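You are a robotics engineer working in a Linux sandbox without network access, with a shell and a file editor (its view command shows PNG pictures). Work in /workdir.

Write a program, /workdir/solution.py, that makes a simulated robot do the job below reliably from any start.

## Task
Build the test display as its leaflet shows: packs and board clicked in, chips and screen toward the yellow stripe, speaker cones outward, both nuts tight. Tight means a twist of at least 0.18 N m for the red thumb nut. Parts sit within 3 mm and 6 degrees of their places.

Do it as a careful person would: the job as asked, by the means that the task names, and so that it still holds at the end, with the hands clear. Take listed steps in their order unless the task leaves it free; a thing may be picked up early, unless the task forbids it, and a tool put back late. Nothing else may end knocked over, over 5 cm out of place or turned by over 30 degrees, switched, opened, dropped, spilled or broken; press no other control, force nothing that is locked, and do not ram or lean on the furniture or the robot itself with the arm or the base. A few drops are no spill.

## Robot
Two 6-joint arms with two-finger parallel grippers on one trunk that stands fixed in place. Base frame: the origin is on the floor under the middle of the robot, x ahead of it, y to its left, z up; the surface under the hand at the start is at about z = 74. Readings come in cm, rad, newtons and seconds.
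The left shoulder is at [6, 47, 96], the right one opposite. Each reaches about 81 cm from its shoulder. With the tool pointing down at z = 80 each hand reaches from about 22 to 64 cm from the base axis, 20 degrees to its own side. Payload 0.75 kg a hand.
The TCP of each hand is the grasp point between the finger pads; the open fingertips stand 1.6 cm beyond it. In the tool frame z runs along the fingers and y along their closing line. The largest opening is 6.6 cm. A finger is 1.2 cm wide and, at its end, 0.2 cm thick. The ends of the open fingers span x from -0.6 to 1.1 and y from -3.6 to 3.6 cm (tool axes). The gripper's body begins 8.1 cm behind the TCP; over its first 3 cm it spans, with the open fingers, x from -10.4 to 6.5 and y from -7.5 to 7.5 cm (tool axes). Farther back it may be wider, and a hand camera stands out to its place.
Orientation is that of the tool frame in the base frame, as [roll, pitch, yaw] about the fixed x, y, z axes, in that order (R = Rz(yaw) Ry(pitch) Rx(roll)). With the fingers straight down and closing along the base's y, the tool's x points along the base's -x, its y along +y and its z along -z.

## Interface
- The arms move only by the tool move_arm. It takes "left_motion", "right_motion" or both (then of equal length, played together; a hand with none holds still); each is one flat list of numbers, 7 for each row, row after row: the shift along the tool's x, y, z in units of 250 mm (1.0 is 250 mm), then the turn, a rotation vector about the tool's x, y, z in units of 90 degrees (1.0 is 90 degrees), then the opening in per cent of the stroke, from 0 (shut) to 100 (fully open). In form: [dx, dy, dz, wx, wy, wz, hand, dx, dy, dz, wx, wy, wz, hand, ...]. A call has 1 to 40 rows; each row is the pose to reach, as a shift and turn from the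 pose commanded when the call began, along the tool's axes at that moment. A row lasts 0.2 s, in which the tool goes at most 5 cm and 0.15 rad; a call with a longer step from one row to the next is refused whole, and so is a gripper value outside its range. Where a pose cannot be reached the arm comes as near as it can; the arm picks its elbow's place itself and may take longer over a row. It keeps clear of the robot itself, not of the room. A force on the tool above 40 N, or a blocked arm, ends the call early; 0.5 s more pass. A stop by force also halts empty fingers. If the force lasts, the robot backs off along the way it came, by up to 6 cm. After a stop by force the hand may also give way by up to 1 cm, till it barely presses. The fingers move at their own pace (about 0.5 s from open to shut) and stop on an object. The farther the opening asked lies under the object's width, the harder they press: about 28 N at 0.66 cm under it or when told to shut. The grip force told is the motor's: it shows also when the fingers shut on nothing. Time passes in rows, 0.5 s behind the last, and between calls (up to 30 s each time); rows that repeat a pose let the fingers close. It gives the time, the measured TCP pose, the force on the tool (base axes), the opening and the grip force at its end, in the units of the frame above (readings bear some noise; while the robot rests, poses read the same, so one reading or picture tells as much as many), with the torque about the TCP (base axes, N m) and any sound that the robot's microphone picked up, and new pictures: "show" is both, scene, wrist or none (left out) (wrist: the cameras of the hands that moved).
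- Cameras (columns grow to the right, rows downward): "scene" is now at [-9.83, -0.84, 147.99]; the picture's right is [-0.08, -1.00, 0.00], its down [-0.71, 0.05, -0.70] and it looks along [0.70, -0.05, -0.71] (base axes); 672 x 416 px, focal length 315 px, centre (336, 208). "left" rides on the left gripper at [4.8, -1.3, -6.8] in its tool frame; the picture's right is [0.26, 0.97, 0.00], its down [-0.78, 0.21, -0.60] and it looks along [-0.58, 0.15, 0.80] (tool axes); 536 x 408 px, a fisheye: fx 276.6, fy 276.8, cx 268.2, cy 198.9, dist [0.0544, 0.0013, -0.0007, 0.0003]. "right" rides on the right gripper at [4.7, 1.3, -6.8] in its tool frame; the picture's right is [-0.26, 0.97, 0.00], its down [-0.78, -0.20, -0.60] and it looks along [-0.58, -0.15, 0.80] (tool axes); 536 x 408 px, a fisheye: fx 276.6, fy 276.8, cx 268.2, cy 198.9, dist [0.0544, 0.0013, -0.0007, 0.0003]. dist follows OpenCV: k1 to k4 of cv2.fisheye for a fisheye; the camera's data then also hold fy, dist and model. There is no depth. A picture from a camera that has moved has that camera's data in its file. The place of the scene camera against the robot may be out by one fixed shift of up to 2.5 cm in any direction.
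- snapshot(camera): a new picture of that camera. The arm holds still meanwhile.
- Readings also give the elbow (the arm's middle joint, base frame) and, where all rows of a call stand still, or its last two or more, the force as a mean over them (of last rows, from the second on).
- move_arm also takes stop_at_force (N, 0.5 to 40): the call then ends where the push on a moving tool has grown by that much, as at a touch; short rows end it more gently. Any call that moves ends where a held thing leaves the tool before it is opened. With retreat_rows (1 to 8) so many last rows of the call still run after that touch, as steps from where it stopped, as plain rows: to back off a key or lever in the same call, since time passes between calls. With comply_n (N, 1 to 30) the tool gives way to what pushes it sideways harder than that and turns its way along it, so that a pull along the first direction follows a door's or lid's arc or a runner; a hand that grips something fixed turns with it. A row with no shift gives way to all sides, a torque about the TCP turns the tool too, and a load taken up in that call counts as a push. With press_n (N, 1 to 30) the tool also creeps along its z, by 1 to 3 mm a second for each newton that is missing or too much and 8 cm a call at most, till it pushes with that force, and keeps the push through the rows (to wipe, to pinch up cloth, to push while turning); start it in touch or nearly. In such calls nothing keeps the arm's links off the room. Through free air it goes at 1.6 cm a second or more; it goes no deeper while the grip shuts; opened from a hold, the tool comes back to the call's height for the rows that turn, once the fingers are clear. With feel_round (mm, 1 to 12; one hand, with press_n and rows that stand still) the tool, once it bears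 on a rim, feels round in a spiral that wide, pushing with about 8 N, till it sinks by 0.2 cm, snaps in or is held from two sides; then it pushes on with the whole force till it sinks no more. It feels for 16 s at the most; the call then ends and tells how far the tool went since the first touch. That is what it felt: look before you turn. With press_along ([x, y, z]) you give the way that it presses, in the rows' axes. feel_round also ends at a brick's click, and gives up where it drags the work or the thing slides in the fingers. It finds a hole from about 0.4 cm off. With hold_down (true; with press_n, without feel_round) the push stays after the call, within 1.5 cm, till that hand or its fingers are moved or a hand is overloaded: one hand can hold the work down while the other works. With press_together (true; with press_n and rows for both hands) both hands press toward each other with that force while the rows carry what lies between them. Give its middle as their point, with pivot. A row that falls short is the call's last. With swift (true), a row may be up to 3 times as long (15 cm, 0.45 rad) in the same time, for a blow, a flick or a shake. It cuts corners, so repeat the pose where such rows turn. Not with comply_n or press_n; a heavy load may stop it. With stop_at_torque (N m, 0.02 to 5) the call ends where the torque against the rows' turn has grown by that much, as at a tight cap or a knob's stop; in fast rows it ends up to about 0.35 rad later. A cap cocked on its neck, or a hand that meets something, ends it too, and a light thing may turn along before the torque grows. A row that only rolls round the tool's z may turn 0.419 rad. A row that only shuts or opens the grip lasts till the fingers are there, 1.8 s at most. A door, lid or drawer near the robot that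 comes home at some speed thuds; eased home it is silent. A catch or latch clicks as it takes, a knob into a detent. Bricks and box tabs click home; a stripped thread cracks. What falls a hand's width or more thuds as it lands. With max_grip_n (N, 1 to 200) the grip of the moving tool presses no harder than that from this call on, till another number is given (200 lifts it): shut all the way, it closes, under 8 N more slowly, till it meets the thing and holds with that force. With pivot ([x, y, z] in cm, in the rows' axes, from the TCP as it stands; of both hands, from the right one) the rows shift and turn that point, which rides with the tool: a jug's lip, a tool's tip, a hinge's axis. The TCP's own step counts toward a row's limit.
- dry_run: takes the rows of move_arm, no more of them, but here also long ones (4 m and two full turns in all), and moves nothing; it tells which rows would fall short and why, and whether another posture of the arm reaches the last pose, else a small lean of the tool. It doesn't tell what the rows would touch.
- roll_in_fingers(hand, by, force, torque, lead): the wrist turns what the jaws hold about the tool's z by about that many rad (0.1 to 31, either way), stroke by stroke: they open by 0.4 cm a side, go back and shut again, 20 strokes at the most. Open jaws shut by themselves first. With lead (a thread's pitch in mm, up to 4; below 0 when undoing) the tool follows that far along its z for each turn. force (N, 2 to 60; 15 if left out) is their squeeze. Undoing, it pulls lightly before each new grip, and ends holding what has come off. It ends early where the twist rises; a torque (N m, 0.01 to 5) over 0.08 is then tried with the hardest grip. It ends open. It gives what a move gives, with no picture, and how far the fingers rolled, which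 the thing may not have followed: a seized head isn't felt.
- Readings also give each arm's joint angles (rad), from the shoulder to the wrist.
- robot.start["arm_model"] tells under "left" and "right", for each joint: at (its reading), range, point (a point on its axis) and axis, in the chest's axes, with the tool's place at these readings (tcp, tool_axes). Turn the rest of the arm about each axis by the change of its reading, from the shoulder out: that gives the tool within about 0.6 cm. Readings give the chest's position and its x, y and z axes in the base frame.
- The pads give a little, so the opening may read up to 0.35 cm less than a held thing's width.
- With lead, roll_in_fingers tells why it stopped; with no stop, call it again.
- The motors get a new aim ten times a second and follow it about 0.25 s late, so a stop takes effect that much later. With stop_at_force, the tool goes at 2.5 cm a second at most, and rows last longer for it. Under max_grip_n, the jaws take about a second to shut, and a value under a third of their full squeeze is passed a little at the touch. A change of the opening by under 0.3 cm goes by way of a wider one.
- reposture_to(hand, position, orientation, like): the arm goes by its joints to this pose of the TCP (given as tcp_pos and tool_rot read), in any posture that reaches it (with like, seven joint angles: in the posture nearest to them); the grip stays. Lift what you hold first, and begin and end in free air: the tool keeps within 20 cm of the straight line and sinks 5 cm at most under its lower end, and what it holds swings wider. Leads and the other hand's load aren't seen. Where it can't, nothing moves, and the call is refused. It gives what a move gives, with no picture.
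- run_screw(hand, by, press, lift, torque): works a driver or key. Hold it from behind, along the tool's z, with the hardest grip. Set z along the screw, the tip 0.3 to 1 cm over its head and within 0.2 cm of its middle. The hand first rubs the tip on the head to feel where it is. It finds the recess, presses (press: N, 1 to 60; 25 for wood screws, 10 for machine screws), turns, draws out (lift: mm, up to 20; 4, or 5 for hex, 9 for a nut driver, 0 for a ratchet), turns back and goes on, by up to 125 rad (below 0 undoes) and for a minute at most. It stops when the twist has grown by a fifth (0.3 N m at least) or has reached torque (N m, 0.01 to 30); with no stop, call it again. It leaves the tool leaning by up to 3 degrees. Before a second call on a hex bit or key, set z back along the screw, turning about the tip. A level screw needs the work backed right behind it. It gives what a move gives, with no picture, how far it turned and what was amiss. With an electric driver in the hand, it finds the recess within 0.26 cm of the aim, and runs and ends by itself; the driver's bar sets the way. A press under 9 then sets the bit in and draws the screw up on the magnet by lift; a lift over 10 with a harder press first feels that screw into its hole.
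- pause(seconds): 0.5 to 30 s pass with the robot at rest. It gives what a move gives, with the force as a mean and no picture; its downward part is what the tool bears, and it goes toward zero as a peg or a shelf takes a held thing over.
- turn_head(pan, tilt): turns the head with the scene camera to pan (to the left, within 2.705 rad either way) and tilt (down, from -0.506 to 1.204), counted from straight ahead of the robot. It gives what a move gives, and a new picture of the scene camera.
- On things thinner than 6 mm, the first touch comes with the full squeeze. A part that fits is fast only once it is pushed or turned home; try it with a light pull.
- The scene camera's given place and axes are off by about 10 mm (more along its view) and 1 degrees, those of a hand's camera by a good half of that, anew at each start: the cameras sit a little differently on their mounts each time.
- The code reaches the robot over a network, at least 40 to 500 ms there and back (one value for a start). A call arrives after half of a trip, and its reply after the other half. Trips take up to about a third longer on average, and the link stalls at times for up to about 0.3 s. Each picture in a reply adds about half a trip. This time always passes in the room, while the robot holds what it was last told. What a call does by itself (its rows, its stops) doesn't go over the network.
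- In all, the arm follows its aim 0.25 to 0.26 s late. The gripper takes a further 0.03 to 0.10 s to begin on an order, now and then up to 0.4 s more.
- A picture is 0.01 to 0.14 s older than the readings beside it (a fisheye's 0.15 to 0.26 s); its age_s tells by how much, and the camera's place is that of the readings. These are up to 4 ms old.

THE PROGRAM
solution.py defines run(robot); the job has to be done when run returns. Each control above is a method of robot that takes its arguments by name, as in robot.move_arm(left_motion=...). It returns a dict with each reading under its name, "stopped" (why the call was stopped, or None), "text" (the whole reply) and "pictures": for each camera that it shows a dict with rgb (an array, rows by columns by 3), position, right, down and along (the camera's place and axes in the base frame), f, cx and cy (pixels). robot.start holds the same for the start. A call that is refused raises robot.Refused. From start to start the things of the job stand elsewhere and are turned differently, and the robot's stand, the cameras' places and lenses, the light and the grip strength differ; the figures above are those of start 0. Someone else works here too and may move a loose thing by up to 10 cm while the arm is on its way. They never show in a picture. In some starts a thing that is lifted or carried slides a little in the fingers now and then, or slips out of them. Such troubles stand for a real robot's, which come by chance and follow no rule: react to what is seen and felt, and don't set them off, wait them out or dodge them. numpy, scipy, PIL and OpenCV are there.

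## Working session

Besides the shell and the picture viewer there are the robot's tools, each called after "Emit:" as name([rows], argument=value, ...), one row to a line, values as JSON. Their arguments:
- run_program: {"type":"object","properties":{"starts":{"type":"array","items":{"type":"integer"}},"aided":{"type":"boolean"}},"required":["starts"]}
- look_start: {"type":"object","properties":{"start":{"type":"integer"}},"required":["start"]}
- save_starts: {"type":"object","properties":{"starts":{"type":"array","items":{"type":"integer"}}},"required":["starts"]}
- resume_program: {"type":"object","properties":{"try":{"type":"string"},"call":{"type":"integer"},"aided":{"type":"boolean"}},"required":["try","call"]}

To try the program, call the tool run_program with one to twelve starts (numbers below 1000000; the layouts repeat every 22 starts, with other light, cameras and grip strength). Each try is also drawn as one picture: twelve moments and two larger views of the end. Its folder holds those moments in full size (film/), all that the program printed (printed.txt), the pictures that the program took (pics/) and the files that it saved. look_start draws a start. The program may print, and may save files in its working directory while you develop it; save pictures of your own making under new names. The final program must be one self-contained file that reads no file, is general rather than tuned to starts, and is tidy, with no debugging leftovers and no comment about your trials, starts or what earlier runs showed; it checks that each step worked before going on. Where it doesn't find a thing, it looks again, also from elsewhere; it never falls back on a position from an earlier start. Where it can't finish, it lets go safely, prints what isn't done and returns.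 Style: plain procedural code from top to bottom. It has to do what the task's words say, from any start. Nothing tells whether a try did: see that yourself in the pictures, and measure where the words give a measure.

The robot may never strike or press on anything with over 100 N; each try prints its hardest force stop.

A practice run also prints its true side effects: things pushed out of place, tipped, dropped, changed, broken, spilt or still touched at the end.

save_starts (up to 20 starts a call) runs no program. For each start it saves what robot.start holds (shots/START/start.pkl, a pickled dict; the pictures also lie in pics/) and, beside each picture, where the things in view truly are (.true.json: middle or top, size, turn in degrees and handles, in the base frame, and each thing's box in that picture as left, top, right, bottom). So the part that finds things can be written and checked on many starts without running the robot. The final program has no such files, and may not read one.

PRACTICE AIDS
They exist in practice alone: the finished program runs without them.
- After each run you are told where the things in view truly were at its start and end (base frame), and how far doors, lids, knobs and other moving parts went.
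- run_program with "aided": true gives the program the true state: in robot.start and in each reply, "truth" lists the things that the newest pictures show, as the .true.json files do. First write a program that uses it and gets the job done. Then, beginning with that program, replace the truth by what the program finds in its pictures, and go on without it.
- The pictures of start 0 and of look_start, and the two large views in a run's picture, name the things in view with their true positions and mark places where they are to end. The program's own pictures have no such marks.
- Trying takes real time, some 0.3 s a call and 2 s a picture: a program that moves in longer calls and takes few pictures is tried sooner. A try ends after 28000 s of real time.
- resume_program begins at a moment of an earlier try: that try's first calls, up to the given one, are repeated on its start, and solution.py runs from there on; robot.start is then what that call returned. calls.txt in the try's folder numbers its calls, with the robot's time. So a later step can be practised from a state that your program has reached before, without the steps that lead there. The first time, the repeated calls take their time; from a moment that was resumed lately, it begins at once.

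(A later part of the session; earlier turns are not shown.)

Emit:
run_program(starts=[1,2,3,4])

```text
start 1: the program ran to its end; ended at 68 s after 49 calls; force stops 0; side effects: none; picture: runs/009_start1/film.png
truly, at the start (base frame, cm): screen panel middle [31.6, 23.0, 78.6], turned -93.0 degrees; back wall middle [52.6, 21.8, 78.6], turned -93.0 degrees; display lid middle [56.3, -1.8, 76.7], turned -113.0 degrees; slotted post middle [51.9, -16.8, 78.8], turned -88.0 degrees; slotted post middle [52.2, -23.8, 78.8], turned -88.0 degrees; slotted post middle [57.4, -16.6, 78.8], turned -88.0 degrees; slotted post middle [57.7, -23.6, 78.8], turned -88.0 degrees; speaker plate middle [46.1, 26.2, 78.6], turned -93.0 degrees; speaker plate middle [45.7, 18.1, 78.6], turned -93.0 degrees; driver board middle [38.3, 22.6, 77.9], turned -93.0 degrees; battery pack middle [44.4, -16.9, 77.9], turned -88.0 degrees; red thumb nut middle [38.3, -19.3, 75.3], turned -13.0 degrees; battery pack middle [44.7, -24.1, 77.9], turned -88.0 degrees; red thumb nut middle [39.2, -26.3, 75.3], turned -139.0 degrees; display base middle [40.5, 0.5, 79.8], turned -90.0 degrees; post board middle [47.1, -20.4, 75.2], turned -88.0 degrees
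truly, at the end (base frame, cm): screen panel middle [31.6, 23.0, 78.6], turned -93.0 degrees; back wall middle [52.6, 21.8, 78.6], turned -93.0 degrees; display lid middle [56.3, -1.8, 76.7], turned -113.0 degrees; slotted post middle [51.9, -16.8, 78.8], turned -88.0 degrees; slotted post middle [52.2, -23.8, 78.8], turned -88.0 degrees; slotted post middle [57.4, -16.6, 78.8], turned -88.0 degrees; slotted post middle [57.7, -23.6, 78.8], turned -88.0 degrees; speaker plate middle [46.1, 26.2, 78.6], turned -93.0 degrees; speaker plate middle [45.7, 18.1, 78.6], turned -93.0 degrees; driver board middle [38.3, 22.6, 77.9], turned -93.0 degrees; battery pack middle [44.4, -16.9, 77.9], turned -88.0 degrees; red thumb nut middle [38.3, -19.3, 75.3], turned -13.0 degrees; battery pack middle [44.7, -24.1, 77.9], turned -88.0 degrees; red thumb nut middle [39.2, -26.3, 75.3], turned -139.0 degrees; display base middle [40.5, 0.5, 79.8], turned -90.0 degrees; lid rest middle [56.3, -1.8, 74.7], turned -113.0 degrees
.77  -0.28] [-0.2  11.71 12.2   0.27 -3.91  4.39] 30.6 
tiny3 [ -1.2   -1.61 -10.82  -0.89   0.77  -0.28] [-0.2  11.71 12.52  0.27 -4.24  4.35] 32.1 
tiny3 [ -1.2   -1.61 -10.92  -0.89   0.77  -0.28] [-0.2  11.72 12.85  0.28 -4.56  4.31] 33.7 
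tiny3 [ -1.1   -1.61 -11.02  -0.89   0.77  -0.28] [-0.34 12.11 12.44  0.29 -4.54  4.17] 35.2 
tiny3 [ -1.1   -1.61 -11.12  -0.89   0.77  -0.28] [-0.34 12.12 12.77  0.3  -4.87  4.14] 36.7 
tiny3 [ -1.3   -1.71 -11.12  -0.89   0.77  -0.28] [-0.17 10.85 15.14  0.29 -5.98  4.18] 38.3 
tiny3 [ -1.3   -1.71 -11.22  -0.89   0.77  -0.28] [-0.17 10.85 15.47  0.3  -6.31  4.15] 39.8 
tiny3 [ -1.3   -1.71 -11.32  -0.89   0.77  -0.28] [-0.17 10.86 15.79  0.3  -6.64  4.11] 41.4 
tiny3 [ -1.3   -1.71 -11.32  -0.89   0.77  -0.28] [-0.17 10.86 15.79  0.3  -6.64  4.11] 42.9 
tiny3 [ -1.3   -1.71 -11.42  -0.89   0.77  -0.28] [-0.17 10.86 16.12  0.31 -6.96  4.07] 44.4 
tiny3 [ -1.2   -1.71 -11.52  -0.89   0.77  -0.28] [-0.31 11.26 15.71  0.32 -6.94  3.94] 45.9 
tiny3 [ -1.2   -1.71 -11.62  -0.89   0.77  -0.28] [-0.31 11.26 16.04  0.33 -7.26  3.9 ] 47.5 
tiny3 [ -1.2   -1.71 -11.62  -0.89   0.77  -0.28] [-0.31 11.26 16.04  0.33 -7.26  3.9 ] 48.9 
0.3mm [ -1.1   -1.71 -11.82  -0.89   0.77  -0.28] [-0.45 11.66 15.95  0.35 -7.57  3.73] 50.3 
0.3mm [ -1.1   -1.71 -11.72  -0.89   0.77  -0.28] [-0.45 11.66 15.63  0.34 -7.24  3.76] 51.6 
0.3mm [ -1.    -1.71 -11.72  -0.89   0.77  -0.28] [-0.59 12.05 14.9   0.36 -6.89  3.66] 53.0 
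0.3mm [ -1.    -1.71 -11.62  -0.89   0.77  -0.28] [-0.59 12.04 14.58  0.35 -6.56  3.7 ] 54.3 
0.3mm [ -0.9   -1.61 -11.62  -0.89   0.77  -0.28] [-0.61 12.92 12.93  0.34 -5.79  3.75] 55.6 
0.3mm [ -0.9   -1.61 -11.62  -0.89   0.77  -0.28] [-0.61 12.92 12.93  0.34 -5.79  3.75] 57.0 
0.3mm [ -0.9   -1.61 -11.62  -0.89   0.77  -0.28] [-0.61 12.92 12.93  0.34 -5.79  3.75] 58.3 
0.3mm [ -0.8   -1.61 -11.62  -0.89   0.77  -0.28] [-0.75 13.31 12.2   0.36 -5.44  3.65] 59.7 
0.3mm [ -0.8   -1.61 -11.62  -0.89   0.77  -0.28] [-0.75 13.31 12.2   0.36 -5.44  3.65] 61.0 
0.3mm [ -0.9   -1.61 -11.72  -0.89   0.77  -0.28] [-0.61 12.92 13.26  0.35 -6.12  3.72] 62.3 
0.3mm [ -0.9   -1.61 -11.82  -0.89   0.88  -0.26] [-1.17 14.48 10.69  1.97 -3.8   3.08] 63.6 
0.3mm [ -0.9   -1.61 -11.92  -0.89   0.88  -0.26] [-1.17 14.49 11.01  1.97 -4.13  3.04] 65.0 
0.3mm [ -0.9   -1.71 -12.02  -0.89   0.88  -0.26] [-1.28 14.   12.25  2.   -4.87  2.85] 66.3 
0.3mm [ -1.    -1.71 -12.12  -0.89   0.88  -0.26] [-1.14 13.62 13.31  1.99 -5.55  2.91] 67.6

start 2: the program ran to its end; ended at 64 s after 39 calls; force stops 0; side effects: none; picture: runs/009_start2/film.png
truly, at the start (base frame, cm): screen panel middle [30.6, 19.4, 78.6], turned -92.0 degrees; back wall middle [51.6, 18.8, 78.6], turned -92.0 degrees; display lid middle [56.5, 0.5, 76.7], turned -78.0 degrees; slotted post middle [53.1, -15.2, 78.8], turned -85.0 degrees; slotted post middle [53.8, -22.1, 78.8], turned -85.0 degrees; slotted post middle [58.6, -14.7, 78.8], turned -85.0 degrees; slotted post middle [59.3, -21.6, 78.8], turned -85.0 degrees; speaker plate middle [45.1, 23.1, 78.6], turned -92.0 degrees; speaker plate middle [44.9, 14.9, 78.6], turned -92.0 degrees; driver board middle [37.4, 19.2, 77.9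], turned -92.0 degrees; battery pack middle [45.6, -15.8, 77.9], turned -85.0 degrees; red thumb nut middle [39.0, -15.3, 75.3], turned 102.0 degrees; battery pack middle [46.3, -23.0, 77.9], turned -85.0 degrees; red thumb nut middle [39.3, -23.5, 75.3], turned 95.0 degrees; display base middle [40.5, 0.5, 79.8], turned -90.0 degrees; panel rack middle [41.1, 19.1, 74.8], turned -92.0 degrees
truly, at the end (base frame, cm): screen panel middle [30.6, 19.4, 78.6], turned -92.0 degrees; back wall middle [51.6, 18.8, 78.6], turned -92.0 degrees; display lid middle [56.5, 0.5, 76.7], turned -78.0 degrees; slotted post middle [53.1, -15.2, 78.8], turned -85.0 degrees; slotted post middle [53.8, -22.1, 78.8], turned -85.0 degrees; slotted post middle [58.6, -14.7, 78.8], turned -85.0 degrees; slotted post middle [59.3, -21.6, 78.8], turned -85.0 degrees; speaker plate middle [45.1, 23.1, 78.6], turned -92.0 degrees; speaker plate middle [44.9, 14.9, 78.6], turned -92.0 degrees; driver board middle [37.4, 19.2, 77.9], turned -92.0 degrees; battery pack middle [45.6, -15.8, 77.9], turned -85.0 degrees; red thumb nut middle [39.0, -15.3, 75.3], turned 102.0 degrees; battery pack middle [46.3, -23.0, 77.9], turned -85.0 degrees; red thumb nut middle [39.3, -23.5, 75.3], turned 95.0 degrees; display base middle [40.5, 0.5, 79.8], turned -90.0 degrees; lid rest middle [56.5, 0.5, 74.7], turned -78.0 degrees
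32 -1.    0.77 -0.17] [-1.95 16.76 -5.47 -0.72 10.6   2.18] 15.1 
1mm [ 0.   -2.01 -8.42 -1.    0.77 -0.17] [-1.95 16.75 -5.12 -0.71 10.27  2.15] 16.2 
1mm [ 0.   -2.01 -8.52 -1.    0.77 -0.17] [-1.95 16.75 -4.78 -0.71  9.93  2.11] 17.2 
back [ -1.6   -3.61 -14.12  -1.52   1.11  -0.12] [-1.22 16.13 14.2  -1.56  2.37  1.11] 18.5 
back [ -1.    -3.41 -12.52  -1.29   1.    -0.13] [-2.14 13.94 13.35 -0.53  1.13  0.32] 19.8 
back [ -0.9   -2.81 -11.32  -1.23   1.    -0.02] [-1.91 16.53  4.58  0.21  6.68 -0.85] 21.1 
back [ -1.4   -3.71 -15.42  -1.4    1.11  -0.12] [-2.04 14.63 21.55 -0.13 -4.91 -0.55] 22.4 
back [ -1.3   -3.61 -15.62  -1.4    1.11  -0.12] [-2.07 15.52 20.55 -0.13 -4.8  -0.56] 23.7 
back [ -1.2   -3.11 -14.22  -1.29   1.    -0.13] [-1.53 14.73 17.53 -0.53 -3.88  0.39] 25.0 
back [ -0.9   -2.71 -13.52  -1.29   1.    -0.13] [-1.5  17.8   9.43 -0.6   1.1   0.97] 26.3 
back [ -1.2   -3.31 -14.42  -1.29   1.    -0.13] [-1.76 13.78 19.97 -0.49 -5.35  0.  ] 27.6 
back [ -1.2   -3.31 -15.02  -1.4    1.06  -0.13] [-1.6  16.52 16.65 -1.   -2.6   0.32] 28.9 
back [ -1.2   -3.31 -14.82  -1.4    1.06  -0.13] [-1.6  16.5  16.02 -1.01 -1.95  0.39] 30.1 
back [ -1.1   -2.71 -13.32  -1.29   1.    -0.13] [-1.23 17.   10.26 -0.63  1.04  1.24] 31.4 
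back [ -1.1   -3.21 -14.22  -1.29   1.    -0.13] [-1.78 14.63 17.71 -0.51 -3.94  0.13] 32.8 
back [ -1.    -3.11 -13.82  -1.29   1.    -0.13] [-1.81 15.48 14.79 -0.53 -1.88  0.33] 34.0 
back [ -0.8   -2.71 -13.12  -1.17   1.    -0.02] [-2.16 16.51 10.72  0.95 -0.16 -1.87] 35.3 
back+10 [ -1.    -2.91 -14.02  -1.29   1.    -0.13] [-1.59 16.46 13.61 -0.56 -1.71  0.58] 38.2 
back+10 [ -1.4   -3.31 -15.72  -1.4    1.11  -0.12] [-1.6  16.58 18.88 -0.19 -4.25 -0.02] 41.1 
back+10 [ -1.2   -3.01 -13.52  -1.29   1.    -0.02] [-1.5  15.43 13.88 -0.36 -0.74 -1.25] 44.0 
back+10 [ -1.4   -3.11 -14.52  -1.4    1.    -0.14] [-0.82 15.89 16.15 -1.88 -2.19  1.32] 46.8 
back+10 [ -1.4   -3.01 -14.82  -1.29   1.    -0.13] [-1.14 14.49 19.98 -0.55 -6.12  0.54] 49.7 
back+10 [ -0.9   -2.21 -12.72  -1.23   0.88  -0.04] [-0.69 17.95  6.57 -1.44  1.9   0.17] 52.6 
back+10 [ -1.3   -2.61 -13.72  -1.29   0.94  -0.03] [-0.64 16.22 13.06 -1.24 -1.43 -0.29] 55.5 
back+10 [ -1.1   -2.41 -12.92  -1.18   0.88  -0.04] [-0.85 15.22 12.45 -0.75 -2.   -0.42] 58.4 
back+10 [ -1.6   -3.41 -16.62  -1.52   1.06  -0.13] [-0.72 16.56 21.71 -2.29 -6.21  0.84] 61.2 
back+10 [ -1.3   -2.81 -14.72  -1.4    1.    -0.14] [-0.62 17.76 13.32 -1.91 -1.25  1.62] 64.1

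start 3: the program crashed; ended at 0 s after 1 calls; force stops 0; side effects: none; picture: runs/009_start3/film.png
truly, at the start (base frame, cm): screen panel middle [34.9, 13.1, 78.6], turned -89.0 degrees; back wall middle [55.9, 13.4, 78.6], turned -89.0 degrees; display lid middle [53.0, -9.6, 76.7], turned -96.0 degrees; slotted post middle [50.6, -25.7, 78.8], turned -89.0 degrees; slotted post middle [50.8, -32.7, 78.8], turned -89.0 degrees; slotted post middle [56.1, -25.6, 78.8], turned -89.0 degrees; slotted post middle [56.3, -32.6, 78.8], turned -89.0 degrees; speaker plate middle [49.2, 17.4, 78.6], turned -89.0 degrees; speaker plate middle [49.3, 9.2, 78.6], turned -89.0 degrees; driver board middle [41.6, 13.2, 77.9], turned -89.0 degrees; battery pack middle [36.5, -22.7, 75.6], turned 96.0 degrees; red thumb nut middle [36.1, -26.1, 75.3], turned 91.0 degrees; battery pack middle [43.3, -33.0, 77.9], turned -89.0 degrees; red thumb nut middle [36.3, -33.1, 75.3], turned 91.0 degrees; display base middle [40.5, -9.5, 79.8], turned -90.0 degrees; post board middle [45.7, -29.3, 75.2], turned -89.0 degrees
truly, at the end (base frame, cm): screen panel middle [34.9, 13.1, 78.6], turned -89.0 degrees; back wall middle [55.9, 13.4, 78.6], turned -89.0 degrees; display lid middle [53.0, -9.6, 76.7], turned -96.0 degrees; slotted post middle [50.6, -25.7, 78.8], turned -89.0 degrees; slotted post middle [50.8, -32.7, 78.8], turned -89.0 degrees; slotted post middle [56.1, -25.6, 78.8], turned -89.0 degrees; slotted post middle [56.3, -32.6, 78.8], turned -89.0 degrees; speaker plate middle [49.2, 17.4, 78.6], turned -89.0 degrees; speaker plate middle [49.3, 9.2, 78.6], turned -89.0 degrees; driver board middle [41.6, 13.2, 77.9], turned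 -89.0 degrees; battery pack middle [36.5, -22.7, 75.6], turned 96.0 degrees; red thumb nut middle [36.1, -26.1, 75.3], turned 91.0 degrees; battery pack middle [43.3, -33.0, 77.9], turned -89.0 degrees; red thumb nut middle [36.3, -33.1, 75.3], turned 91.0 degrees; display base middle [40.5, -9.5, 79.8], turned -90.0 degrees; post board middle [45.7, -29.3, 75.2], turned -89.0 degrees
Traceback (most recent call last):
  File "solution.py", line 1151, in run
    r=robot.reposture_to(hand=h,position=list(T[:3,3]),orientation=list(Rotation.from_matrix(T[:3,:3]).as_euler('xyz')))
Refused: it found no way there; nothing moved

start 4: the program ran to its end; ended at 62 s after 29 calls; force stops 0; side effects: none; picture: runs/009_start4/film.png
truly, at the start (base frame, cm): screen panel middle [39.5, 24.9, 78.6], turned -82.0 degrees; back wall middle [60.3, 27.8, 78.6], turned -82.0 degrees; display lid middle [59.9, 6.0, 76.7], turned -93.0 degrees; slotted post middle [50.6, -9.4, 78.8], turned -83.0 degrees; slotted post middle [51.5, -16.4, 78.8], turned -83.0 degrees; slotted post middle [56.1, -8.7, 78.8], turned -83.0 degrees; slotted post middle [57.0, -15.6, 78.8], turned -83.0 degrees; speaker plate middle [53.2, 30.9, 78.6], turned -82.0 degrees; speaker plate middle [54.3, 22.8, 78.6], turned -82.0 degrees; driver board middle [46.2, 25.8, 77.9], turned -82.0 degrees; battery pack middle [43.1, -10.3, 77.9], turned -83.0 degrees; red thumb nut middle [36.2, -11.3, 75.3], turned 97.0 degrees; battery pack middle [47.3, -12.2, 77.9], turned 107.0 degrees; red thumb nut middle [35.3, -16.9, 75.3], turned -124.0 degrees; display base middle [45.5, 5.5, 79.8], turned -90.0 degrees; panel rack middle [49.9, 26.3, 74.8], turned -82.0 degrees
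truly, at the end (base frame, cm): screen panel middle [39.5, 24.9, 78.6], turned -82.0 degrees; back wall middle [60.3, 27.8, 78.6], turned -82.0 degrees; display lid middle [59.9, 6.0, 76.7], turned -93.0 degrees; slotted post middle [50.6, -9.4, 78.8], turned -83.0 degrees; slotted post middle [51.5, -16.4, 78.8], turned -83.0 degrees; slotted post middle [56.1, -8.7, 78.8], turned -83.0 degrees; slotted post middle [57.0, -15.6, 78.8], turned -83.0 degrees; speaker plate middle [53.2, 30.9, 78.6], turned -82.0 degrees; speaker plate middle [54.3, 22.8, 78.6], turned -82.0 degrees; driver board middle [46.2, 25.8, 77.9], turned -82.0 degrees; battery pack middle [43.1, -10.3, 77.9], turned -83.0 degrees; red thumb nut middle [36.2, -11.3, 75.3], turned 97.0 degrees; battery pack middle [47.3, -12.2, 77.9], turned 107.0 degrees; red thumb nut middle [35.3, -16.9, 75.3], turned -124.0 degrees; display base middle [45.5, 5.5, 79.8], turned -90.0 degrees; post board middle [46.1, -13.5, 75.2], turned -83.0 degrees
 [ 0.08 27.22  6.77 -2.76  1.55  2.2 ] 8.0 
dither [ -1.1   -2.41 -18.72  -1.69   1.17  -0.11] [-0.2  28.06  6.86 -2.72  0.66  1.82] 10.9 
dither [ -1.4   -2.51 -17.32  -1.69   1.17  -0.11] [ 0.11 26.25  5.59 -2.79  3.68  2.45] 13.8 
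dither [ -1.5   -2.11 -16.92  -1.57   1.17  -0.11] [ 0.25 25.84  5.22 -1.55  2.89  2.5 ] 16.8 
dither [ -1.    -2.01 -16.12  -1.46   1.11  -0.12] [-0.49 25.51  3.35 -1.02  2.97  1.9 ] 19.7 
dither [ -1.4   -2.21 -16.62  -1.57   1.11  -0.12] [ 0.28 24.93  5.91 -2.34  2.47  2.64] 22.6 
dither [ -0.8   -2.01 -16.52  -1.46   1.11  -0.12] [-0.76 26.34  3.14 -0.98  2.39  1.56] 25.5 
dither [ -1.    -1.71 -15.12  -1.46   1.11  -0.12] [-0.15 26.96 -2.7  -1.11  7.51  2.74] 28.4 
dither [ -1.7   -2.71 -18.12  -1.69   1.17  -0.11] [ 0.3  24.16 12.18 -2.75 -0.81  2.17] 31.3 
dither [ -1.2   -1.81 -15.32  -1.52   1.11  -0.12] [ 0.23 26.66 -1.56 -1.77  7.41  3.12] 34.2 
dither [ -1.3   -2.11 -17.72  -1.57   1.23  -0.1 ] [-0.3  27.49  4.8  -0.69  2.35  1.72] 37.1 
dither [ -1.4   -1.91 -16.82  -1.57   1.23  -0.1 ] [ 0.06 28.02  0.81 -0.77  5.76  2.46] 40.0 
dither [ -1.6   -1.81 -16.52  -1.52   1.11  -0.12] [ 0.78 25.13  5.3  -1.76  2.05  3.1 ] 42.9 
swift [ -2.1   -2.51 -18.62  -1.69   1.28  -0.09] [ 0.52 25.19 11.94 -1.2  -0.37  2.12] 44.2 
swift [ -1.7   -2.21 -16.42  -1.57   1.17  -0.11] [ 0.42 24.52  6.04 -1.57  3.37  2.72] 45.6 
swift [ -1.7   -2.21 -17.02  -1.57   1.17  -0.11] [ 0.42 24.57  7.95 -1.55  1.43  2.51] 46.9 
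swift [ -2.3   -3.01 -18.82  -1.8    1.28  -0.09] [ 0.68 23.93 14.8  -2.45 -0.41  2.3 ] 48.1 
swift [ -1.9   -2.51 -18.12  -1.69   1.17  -0.11] [ 0.8  24.36 11.81 -2.8  -0.69  2.68] 49.5 
swift [ -1.9   -2.71 -18.12  -1.69   1.28  -0.09] [ 0.02 24.94 10.74 -1.16  1.13  1.78] 50.8 
swift [ -2.5   -3.21 -20.22  -1.8    1.4   -0.08] [ 0.18 23.92 19.5  -0.78 -3.77  1.1 ] 52.2 
swift [ -1.7   -2.11 -15.82  -1.52   1.11  -0.  ] [ 0.52 23.48  6.08 -1.54  3.16  0.92] 53.6 
swift [ -2.1   -2.81 -18.32  -1.69   1.28  -0.09] [ 0.19 23.69 13.76 -1.16 -0.65  1.75] 54.9 
swift [ -1.9   -2.91 -18.02  -1.69   1.17  -0.11] [ 0.36 22.4  15.16 -2.74 -2.03  2.09] 56.2 
swift [ -2.    -3.11 -18.12  -1.69   1.28  -0.09] [-0.28 22.6  15.14 -1.11 -0.89  1.25] 57.5 
swift [ -1.6   -2.51 -17.12  -1.57   1.23  -0.1 ] [-0.33 24.28  8.83 -0.68  1.54  1.6 ] 58.9 
swift [ -1.9   -2.71 -17.82  -1.57   1.23  -0.1 ] [-0.14 22.2  15.07 -0.65 -2.62  1.34] 60.2 
swift [ -2.    -2.91 -18.02  -1.69   1.28  -0.09] [-0.06 23.56 13.   -1.14  0.26  1.6 ] 61.5
```

```bash
cd /workdir && wc -l src/*.py dev/*.py *.py && ls runs
```

```text
   137 src/a_geom.py
   105 src/b_solid.py
   117 src/c_parts.py
   254 src/d_vision.py
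    50 src/e_calib.py
    53 src/f_room.py
   112 src/g_motion.py
    71 src/h_plan.py
   107 src/i_look.py
    74 src/k_skills.py
    38 dev/ba.py
    43 dev/data.py
    43 dev/exp1.py
    25 dev/exp2.py
    42 dev/lib.py
    64 dev/pm.py
    25 dev/rec.py
    67 dev/shim.py
    16 dev/t1.py
    31 dev/t10.py
    23 dev/t11.py
    23 dev/t12.py
    15 dev/t13.py
    12 dev/t2.py
    15 dev/t3.py
    28 dev/t4.py
    12 dev/t5.py
    53 dev/t6.py
    32 dev/t7.py
     7 dev/t8.py
    30 dev/t9.py
    10 build.py
    25 fv.py
    13 mont.py
  1173 solution.py
  2945 total
003_start0
004_start0
005_start1
005_start11
005_start2
006_start12
006_start14
006_start17
006_start18
006_start3
007_start1
007_start2
008_start1
008_start2
009_start1
009_start2
009_start3
009_start4
```

```bash
cd /workdir && cat src/a_geom.py src/b_solid.py src/c_parts.py
```

```text
"""Builds the test display: packs, board, posts, speaker plates, back wall, screen, lid, nuts."""
import functools
import itertools
from types import SimpleNamespace as Record

import cv2
import numpy as np
from scipy.spatial import ConvexHull
from scipy.spatial.transform import Rotation

# ----------------------------------------------------------------------------------------------
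# Poses: 4 x 4 matrices, lengths in cm, angles in rad
# ----------------------------------------------------------------------------------------------
DEG = np.pi / 180
EX, EY, EZ = np.eye(3)


def rot(vector):
    return cv2.Rodrigues(np.asarray(vector, float).reshape(3))[0]


def rotvec(R):
    return Rotation.from_matrix(R[:3, :3]).as_rotvec()


def pose(p=(0, 0, 0), R=None):
    T = np.eye(4)
    T[:3, 3] = p
    if R is not None:
        T[:3, :3] = R
    return T


def shift(x=0.0, y=0.0, z=0.0):
    return pose((x, y, z))


def turn(axis, angle):
    return pose(R=rot(np.asarray(axis, float) * angle))


def inv(T):
    return pose(-T[:3, :3].T @ T[:3, 3], T[:3, :3].T)


def apply(T, points):
    return np.asarray(points, float) @ T[:3, :3].T + T[:3, 3]


def nudge(T, step):
    """T shifted by step[:3] and turned by step[3:] about its own origin, both in the outer axes."""
    return pose(T[:3, 3] + step[:3], rot(step[3:]) @ T[:3, :3])


def gap(A, B):
    """The step that nudges A to B."""
    return np.r_[B[:3, 3] - A[:3, 3], rotvec(B[:3, :3] @ A[:3, :3].T)]


def blend(A, B, share):
    return nudge(A, gap(A, B) * share)


def norm(v):
    return float(np.linalg.norm(v))


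def unit(v):
    v = np.asarray(v, float)
    return v / np.maximum(np.linalg.norm(v, axis=-1, keepdims=True), 1e-12)


def wrap(angle, period=2 * np.pi):
    return (angle + period / 2) % period - period / 2


def heading(T):
    """The turn of a pose about the vertical, read from its y axis."""
    return float(np.arctan2(-T[0, 1], T[1, 1]))


def lean(T):
    return float(np.arccos(np.clip(T[2, 2], -1, 1)))


# ----------------------------------------------------------------------------------------------
# Arm kinematics. Joints: waist, shoulder, elbow, forearm roll, wrist pitch, wrist roll
# ----------------------------------------------------------------------------------------------
HANDS = ("left", "right")
SIDE = {"left": -1.0, "right": 1.0}
SHOULDER = {"left": np.array([6.01, 47.0, 96.01]), "right": np.array([6.01, -47.0, 96.01])}
UPPER_ARM, FOREARM, HAND_LENGTH, ELBOW_BEND = 30.58, 30.0, 19.97, 0.196
JOINT_LOW = np.array([-3.05, -1.81, 0.035, -3.05, -1.83, -3.05])
JOINT_HIGH = np.array([3.05, 1.22, 3.10, 3.05, 2.19, 3.05])
DOWN = np.diag([-1.0, 1.0, -1.0])


def forward(hand, q):
    """The tool's pose at joint angles q, and each joint's point and axis."""
    s = SIDE[hand]
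    R0 = rot(EZ * s * q[0])
    elbow = SHOULDER[hand] + R0 @ rot(EY * (q[1] + ELBOW_BEND)) @ EZ * UPPER_ARM
    R2 = R0 @ rot(EY * (q[1] + q[2]))
    wrist = elbow + R2[:, 2] * FOREARM
    R3 = R2 @ rot(EZ * s * q[3])
    R = R3 @ rot(EY * q[4]) @ rot(EZ * s * q[5])
    points = np.array([SHOULDER[hand], SHOULDER[hand], elbow, wrist, wrist, wrist])
    axes = np.array([s * EZ, R0[:, 1], R0[:, 1], s * R2[:, 2], R3[:, 1], s * R[:, 2]])
    return pose(wrist + R[:, 2] * HAND_LENGTH, R), points, axes


def jacobian(hand, q):
    T, points, axes = forward(hand, q)
    return np.vstack([np.cross(axes, T[:3, 3] - points).T, axes.T])


def stretch(hand, T):
    """The distance from the shoulder to the wrist."""
    return norm(T[:3, 3] - T[:3, 2] * HAND_LENGTH - SHOULDER[hand])


def inverse(hand, T):
    """Joint angles for a tool pose, elbow up; out of reach the arm is given stretched."""
    s = SIDE[hand]
    w = T[:3, 3] - T[:3, 2] * HAND_LENGTH - SHOULDER[hand]
    azimuth, d = np.arctan2(w[1], w[0]), norm(w)
    bend = np.arccos(np.clip((d * d - UPPER_ARM ** 2 - FOREARM ** 2) / (2 * UPPER_ARM * FOREARM), -1, 1))
    upper = np.arctan2(np.hypot(w[0], w[1]), w[2]) - np.arctan2(FOREARM * np.sin(bend),
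                                                                UPPER_ARM + FOREARM * np.cos(bend))
    M = (rot(EZ * azimuth) @ rot(EY * (upper + bend))).T @ T[:3, :3]
    return np.array([s * azimuth, upper - ELBOW_BEND, bend + ELBOW_BEND, s * np.arctan2(M[1, 2], M[0, 2]),
                     np.arccos(np.clip(M[2, 2], -1, 1)), s * np.arctan2(M[2, 1], -M[2, 0])])


def read_pose(reply, hand):
    return pose(reply[hand + "_tcp_pos"], Rotation.from_euler("xyz", reply[hand + "_tool_rot"]).as_matrix())


# ----------------------------------------------------------------------------------------------
# Shapes made of convex solids
# ----------------------------------------------------------------------------------------------
def solid(points, colour, edged=True):
    """The convex hull of the points, with its faces and edges."""
    points = np.asarray(points, float)
    hull = ConvexHull(points)
    planes, face = np.unique(np.round(hull.equations, 5) + 0.0, axis=0, return_inverse=True)
    face, edges = face.ravel(), []
    for i, corners in enumerate(hull.simplices):
        for k, j in enumerate(hull.neighbors[i]):
            if edged and j > i and face[i] != face[j]:
                a, b = np.delete(corners, k)
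                edges.append(np.r_[points[a], points[b], planes[face[i], :3], planes[face[j], :3]])
    return Record(points=points, planes=planes, edges=np.array(edges).reshape(-1, 12), colour=np.array(colour, float))


def box(xs, ys, zs, colour, edged=True):
    return solid(list(itertools.product(xs, ys, zs)), colour, edged)


def both(half, middle=0.0):
    return middle - half, middle + half


def disc(x, y, rings, colour, sides=12, edged=True):
    """A body of revolution about a vertical axis, from (radius, height) pairs."""
    turns = np.arange(sides) * 2 * np.pi / sides
    return solid([(x + r * np.cos(a), y + r * np.sin(a), z) for r, z in rings for a in turns], colour, edged)


def face_disc(y, z, radius, xs, colour, sides=24):
    turns = np.arange(sides) * 2 * np.pi / sides
    return solid([(x, y + radius * np.cos(a), z + radius * np.sin(a)) for x in xs for a in turns], colour)


def frame(xs, ys, inner_xs, inner_ys, zs, colour):
    return [box((xs[0], inner_xs[0]), ys, zs, colour), box((inner_xs[1], xs[1]), ys, zs, colour),
            box(inner_xs, (ys[0], inner_ys[0]), zs, colour), box(inner_xs, (inner_ys[1], ys[1]), zs, colour)]


def pocketed(xs, ys, zs, pockets, colour):
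    """A plate with rectangular pockets (xs, ys) right through it, cut into strips."""
    cuts, solids = sorted({*ys, *(y for _, pys in pockets for y in pys)}), []
    for y0, y1 in zip(cuts, cuts[1:]):
        inside = sorted(pxs for pxs, pys in pockets if pys[0] <= y0 and y1 <= pys[1])
        stops = [xs[0], *(x for pxs in inside for x in pxs), xs[1]]
        solids += [box(stops[i:i + 2], (y0, y1), zs, colour) for i in range(0, len(stops), 2)]
    return solids


def rounded(xs, ys, radius, zs, colour):
    cuts = ((0, radius), (0.3 * radius, 0.3 * radius), (radius, 0))
    return solid([(x + sx * a, y + sy * b, z) for x, sx in zip(xs, (1, -1)) for y, sy in zip(ys, (1, -1))
                  for a, b in cuts for z in zs], colour)


def edge_points(solids, spacing):
    edges = np.vstack([s.edges for s in solids])
    return np.vstack([np.linspace(e[:3], e[3:6], int(norm(e[3:6] - e[:3]) / spacing) + 2) for e in edges])


def shape(solids, bulk=None):
    """A shape as it looks (solids) and as the hands must keep clear of it (bulk: boxes, or its whole outline)."""
    points = np.vstack([s.points for s in solids])
    low, high = points.min(0), points.max(0)
    bulk = np.array([np.c_[low, high]] if bulk is None else bulk, float)
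    return Record(solids=solids, low=low, high=high, middle=(low + high) / 2, radius=norm(high - low) / 2,
                  edges=np.vstack([s.edges for s in solids]), bulk=bulk,
                  outline=edge_points([box(*b, (0, 0, 0)) for b in bulk], 0.4))


def thing(name, form, T):
    return Record(name=name, shape=form, T=T)


def cast(origin, rays, things):
    """What the rays meet first: distance, index of the thing, colour and normal of the face."""
    nearness, owner = np.zeros(len(rays)), np.full(len(rays), -1)
    colour, normal = np.zeros((len(rays), 3)), np.zeros((len(rays), 3))
    for index, item in enumerate(things):
        R, form = item.T[:3, :3], item.shape
        eye, local = (origin - item.T[:3, 3]) @ R, rays @ R
        local[np.abs(local) < 1e-9] = 1e-9
        low, high = (form.low - 1e-3 - eye) / local, (form.high + 1e-3 - eye) / local
        far = np.maximum(low, high).min(1)
        chosen = np.flatnonzero((np.minimum(low, high).max(1) < far) & (far > 0))
        if not len(chosen):
            continue
        local = local[chosen].T
        for s in form.solids:
            height = s.planes[:, :3] @ eye + s.planes[:, 3]
            front = height > 0
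            if not front.any():
                continue
            closeness = (s.planes[:, :3] / -np.where(np.abs(height) < 1e-9, -1e-9, height)[:, None]) @ local
            entry = closeness[front].min(0)
            hit = np.flatnonzero(entry > np.maximum(closeness[~front].max(0, initial=0), nearness[chosen]))
            if len(hit):
                at = chosen[hit]
                nearness[at], owner[at], colour[at] = entry[hit], index, s.colour
                normal[at] = s.planes[front, :3][closeness[front][:, hit].argmin(0)] @ R.T
    return 1 / np.maximum(nearness, 1e-4), owner, colour, normal



# ----------------------------------------------------------------------------------------------
# The kit. Each frame has its origin under the middle, x toward the back and y along the length
# ----------------------------------------------------------------------------------------------
GREY, DARK, SLATE, BLACK = (172, 172, 178), (70, 70, 72), (55, 55, 58), (22, 22, 24)
WHITE, CREAM, ALU, STEEL = (225, 222, 205), (225, 218, 198), (190, 190, 188), (150, 150, 150)
YELLOW, GOLD, ORANGE, RED = (225, 190, 50), (230, 190, 110), (200, 130, 30), (205, 45, 40)
GREEN, TEAL, BLUE, NAVY, SKY = (40, 95, 45), (30, 140, 145), (40, 90, 200), (20, 60, 110), (150, 185, 215)
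TABLE_TOP = 74.0
RODS = [(a * 3.0, b * 6.8) for a in (1, -1) for b in (1, -1)]
ROD_TOP = 11.6


def base_shape():
    pockets = [(both(1.03, x), both(1.03, y)) for x, y in RODS] + [(both(1.03, 1.1), both(1.93, y)) for y in both(2.6)]
    solids = [box(both(5), both(8.8), (0, 1.2), DARK), box((-4.78, -4.17), both(5.43), (1.7, 1.71), YELLOW),
              box(both(0.11, -1.4), both(3), (1.7, 2.33), DARK)]
    solids += pocketed(both(4.9), both(8.7), (1.2, 1.696), pockets, DARK)
    solids += pocketed(both(4.9), both(8.7), (1.696, 1.7), pockets, GREY)
    solids += frame(both(0.4, -1.4), both(3.32), both(0.11, -1.4), both(3), (1.7, 2.38), WHITE)
    solids += [box(both(0.3, 1.1), both(0.25, y + k), (1.2, 1.25), GOLD) for y in both(2.6) for k in (-1, 0, 1)]
    solids += [disc(x, y, [(0.24, 1.2), (0.24, ROD_TOP - 0.3), (0.12, ROD_TOP)], STEEL) for x, y in RODS]
    return shape(solids, [(both(5), both(8.8), (0, 1.7)), (both(0.4, -1.4), both(3.3), (1.7, 2.4))]
                 + [(both(0.22, x), both(0.22, y), (1.7, ROD_TOP)) for x, y in RODS])


def pack_shape():
    cuts = [(a, b, z) for a, b in ((0, 0.15), (0.15, 0), (0.045, 0.045)) for z in (0.9, 6.45)]
    cuts += [(0.045, 0.15, 6.555), (0.15, 0.045, 6.555), (0.15, 0.15, 6.6)]
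    body = solid([(sx * (1 - a), sy * (1.89 - b), z) for sx in (-1, 1) for sy in (-1, 1) for a, b, z in cuts], BLUE)
    return shape([body, box(both(1), both(1.9), (0, 0.9), SLATE), box(both(1.01), both(1.3), (3.03, 5.07), WHITE)])


def board_shape():
    return shape([box(both(0.06), both(4.2), (0.65, 6.4), GREEN), box(both(0.06), both(2.95), (0, 0.65), GOLD),
                  box((-0.3, 0), both(1.2), (2.7, 5), SLATE), box((-0.3, 0), (-3.17, -2.19), (3.68, 4.66), SLATE)])


def post_shape():
    corners = [box((a * 0.32, a * 0.99), (b * 0.32, b * 0.99), (0, 8.5), ALU) for a in (-1, 1) for b in (-1, 1)]
    return shape(corners + [box(both(0.52), both(0.52), (0, 8.5), ALU), disc(0, 0, [(0.26, -0.005), (0.26, 8.505)], DARK)])


def speaker_shape():
    return shape([box(both(0.26), both(2.45), (0, 7.9), RED), face_disc(0, 4.45, 1.76, (-0.29, 0), SLATE),
                  face_disc(0, 4.45, 0.98, (0, 0.93), ALU)],
                 [(both(0.27), both(2.45), (0, 7.9)), ((0, 0.93), both(1), both(1, 4.45))])


def wall_shape():
    return shape([box(both(0.26), both(6.23), (0, 7.9), TEAL)]
                 + [box(both(0.27), both(0.15, k * 0.697), (1.8, 6.2), SLATE) for k in range(-6, 7)])


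def screen_shape():
    return shape([box(both(0.26), both(6.25), (0, 7.9), SLATE), box((-0.27, 0), both(5.56), (0.55, 7.36), NAVY),
                  box((0, 0.27), both(5.63), (0.4, 7.56), CREAM), box((0, 0.28), both(1.46), (0.5, 2.57), ORANGE)])


def lid_shape():
    solids = [box(both(4.2), both(8), (0, 0.42), YELLOW), box(both(0.65), both(3.75), (1.9, 2.35), YELLOW)]
    solids += [box(both(0.65), (s * 2.65, s * 3.75), (0.42, 1.9), YELLOW) for s in (-1, 1)]
    solids += [disc(x, y, [(0.27, -0.005), (0.27, 0.425)], (120, 95, 30)) for x, y in RODS]
    return shape(solids, [(both(4.2), both(8), (0, 0.42)), (both(0.65), both(3.75), (0.42, 2.4))])


def nut_shape():
    return shape([disc(0, 0, [(1.31, 0.3), (1.31, 1.5)], RED, 24), disc(0, 0, [(0.5, 0), (0.5, 0.3)], RED),
                  disc(0, 0, [(0.25, -0.005), (0.25, 1.505)], (60, 20, 20))],
                 [(both(a), both(b), (0, 1.5)) for a, b in ((1.28, 0.45), (0.45, 1.28), (0.98, 0.98))])


def rack_shape():
    slots = [(both(w, x), both(half, y), (0.6, 1.4)) for x, y, w, half in (
        (-10.5, 0, 0.6, 6.6), (-3.8, 0, 0.45, 3.3), (3.8, 4.1, 0.6, 2.8), (3.8, -4.1, 0.6, 2.8), (10.5, 0, 0.6, 6.6))]
    return shape([rounded(both(13), both(7.8), 0.6, (0, 0.6), CREAM)] + [box(*s, CREAM) for s in slots],
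                 [(both(13), both(7.8), (0, 0.6))] + slots)


def tray_shape():
    rims = [s for y in both(3.6) for s in frame(both(1.3, -2.5), both(2.2, y), both(1.05, -2.5), both(1.95, y), (0.6, 1.1), CREAM)]
    return shape([rounded(both(13), both(7), 0.6, (0, 0.6), CREAM)] + rims,
                 [(both(13), both(7), (0, 0.6))] + [np.c_[s.points.min(0), s.points.max(0)] for s in rims])


def finger_solid(side, width, levels):
    return solid([(x, side * (width / 2 + y), z) for xs, ys, z in levels for x in xs for y in ys], BLACK)


SHAPES = {"base": base_shape(), "pack": pack_shape(), "board": board_shape(), "post": post_shape(),
          "speaker": speaker_shape(), "wall": wall_shape(), "screen": screen_shape(), "lid": lid_shape(),
          "nut": nut_shape(), "rack": rack_shape(), "tray": tray_shape()}
TABLE = thing("table", shape([box((0, 90), (-90, 90), (70, TABLE_TOP), SKY, False)]), np.eye(4))
FINGER_TIP = [((-0.13, 0.88), (0, 0.14), 1.56), ((-1.41, 1.59), (0.35, 1.72), -2)]
FINGER_ROOT = [FINGER_TIP[1], ((-2.6, 2.2), (0.5, 3.2), -5.5), ((-2.4, 2.2), (0.5, 3.2), -8.1)]
FINGER_BULGE = [((1, 1.6), (0.35, 1.7), -1.8), ((1, 3.2), (0.5, 2.8), -4.3), ((1, 3.2), (0.5, 3.2), -6),
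                ((1, 2.5), (0.5, 3.2), -8.1)]
PAD = np.array([0.33, 0.0, 1.0])


@functools.cache
def finger_shapes(width):
    """The fingers' tips, whose outline is known well, and the rest of them."""
    tips = shape([finger_solid(s, width, FINGER_TIP) for s in (-1, 1)])
    tips.edges = tips.edges[np.maximum(tips.edges[:, 2], tips.edges[:, 5]) > 0]
    return tips, shape([finger_solid(s, width, levels) for s in (-1, 1) for levels in (FINGER_ROOT, FINGER_BULGE)])


@functools.cache
def hand_shape(hand, width):
    tips, roots = finger_shapes(width)
    body = [box(both(3.2), both(7.5), (-11.5, -8.1), BLACK), box((-10.4, 0), both(3), (-14, -9.3), BLACK),
            box((3.3, 6.5), both(1.5, SIDE[hand] * 1.3), (-10, -6), BLACK), box((-4, 4.5), both(4), (-24, -11), BLACK)]
    whole = shape(tips.solids + roots.solids + body)
    whole.outline = np.vstack([edge_points(tips.solids, 0.3), edge_points(roots.solids + body, 0.8)])
    return whole
```

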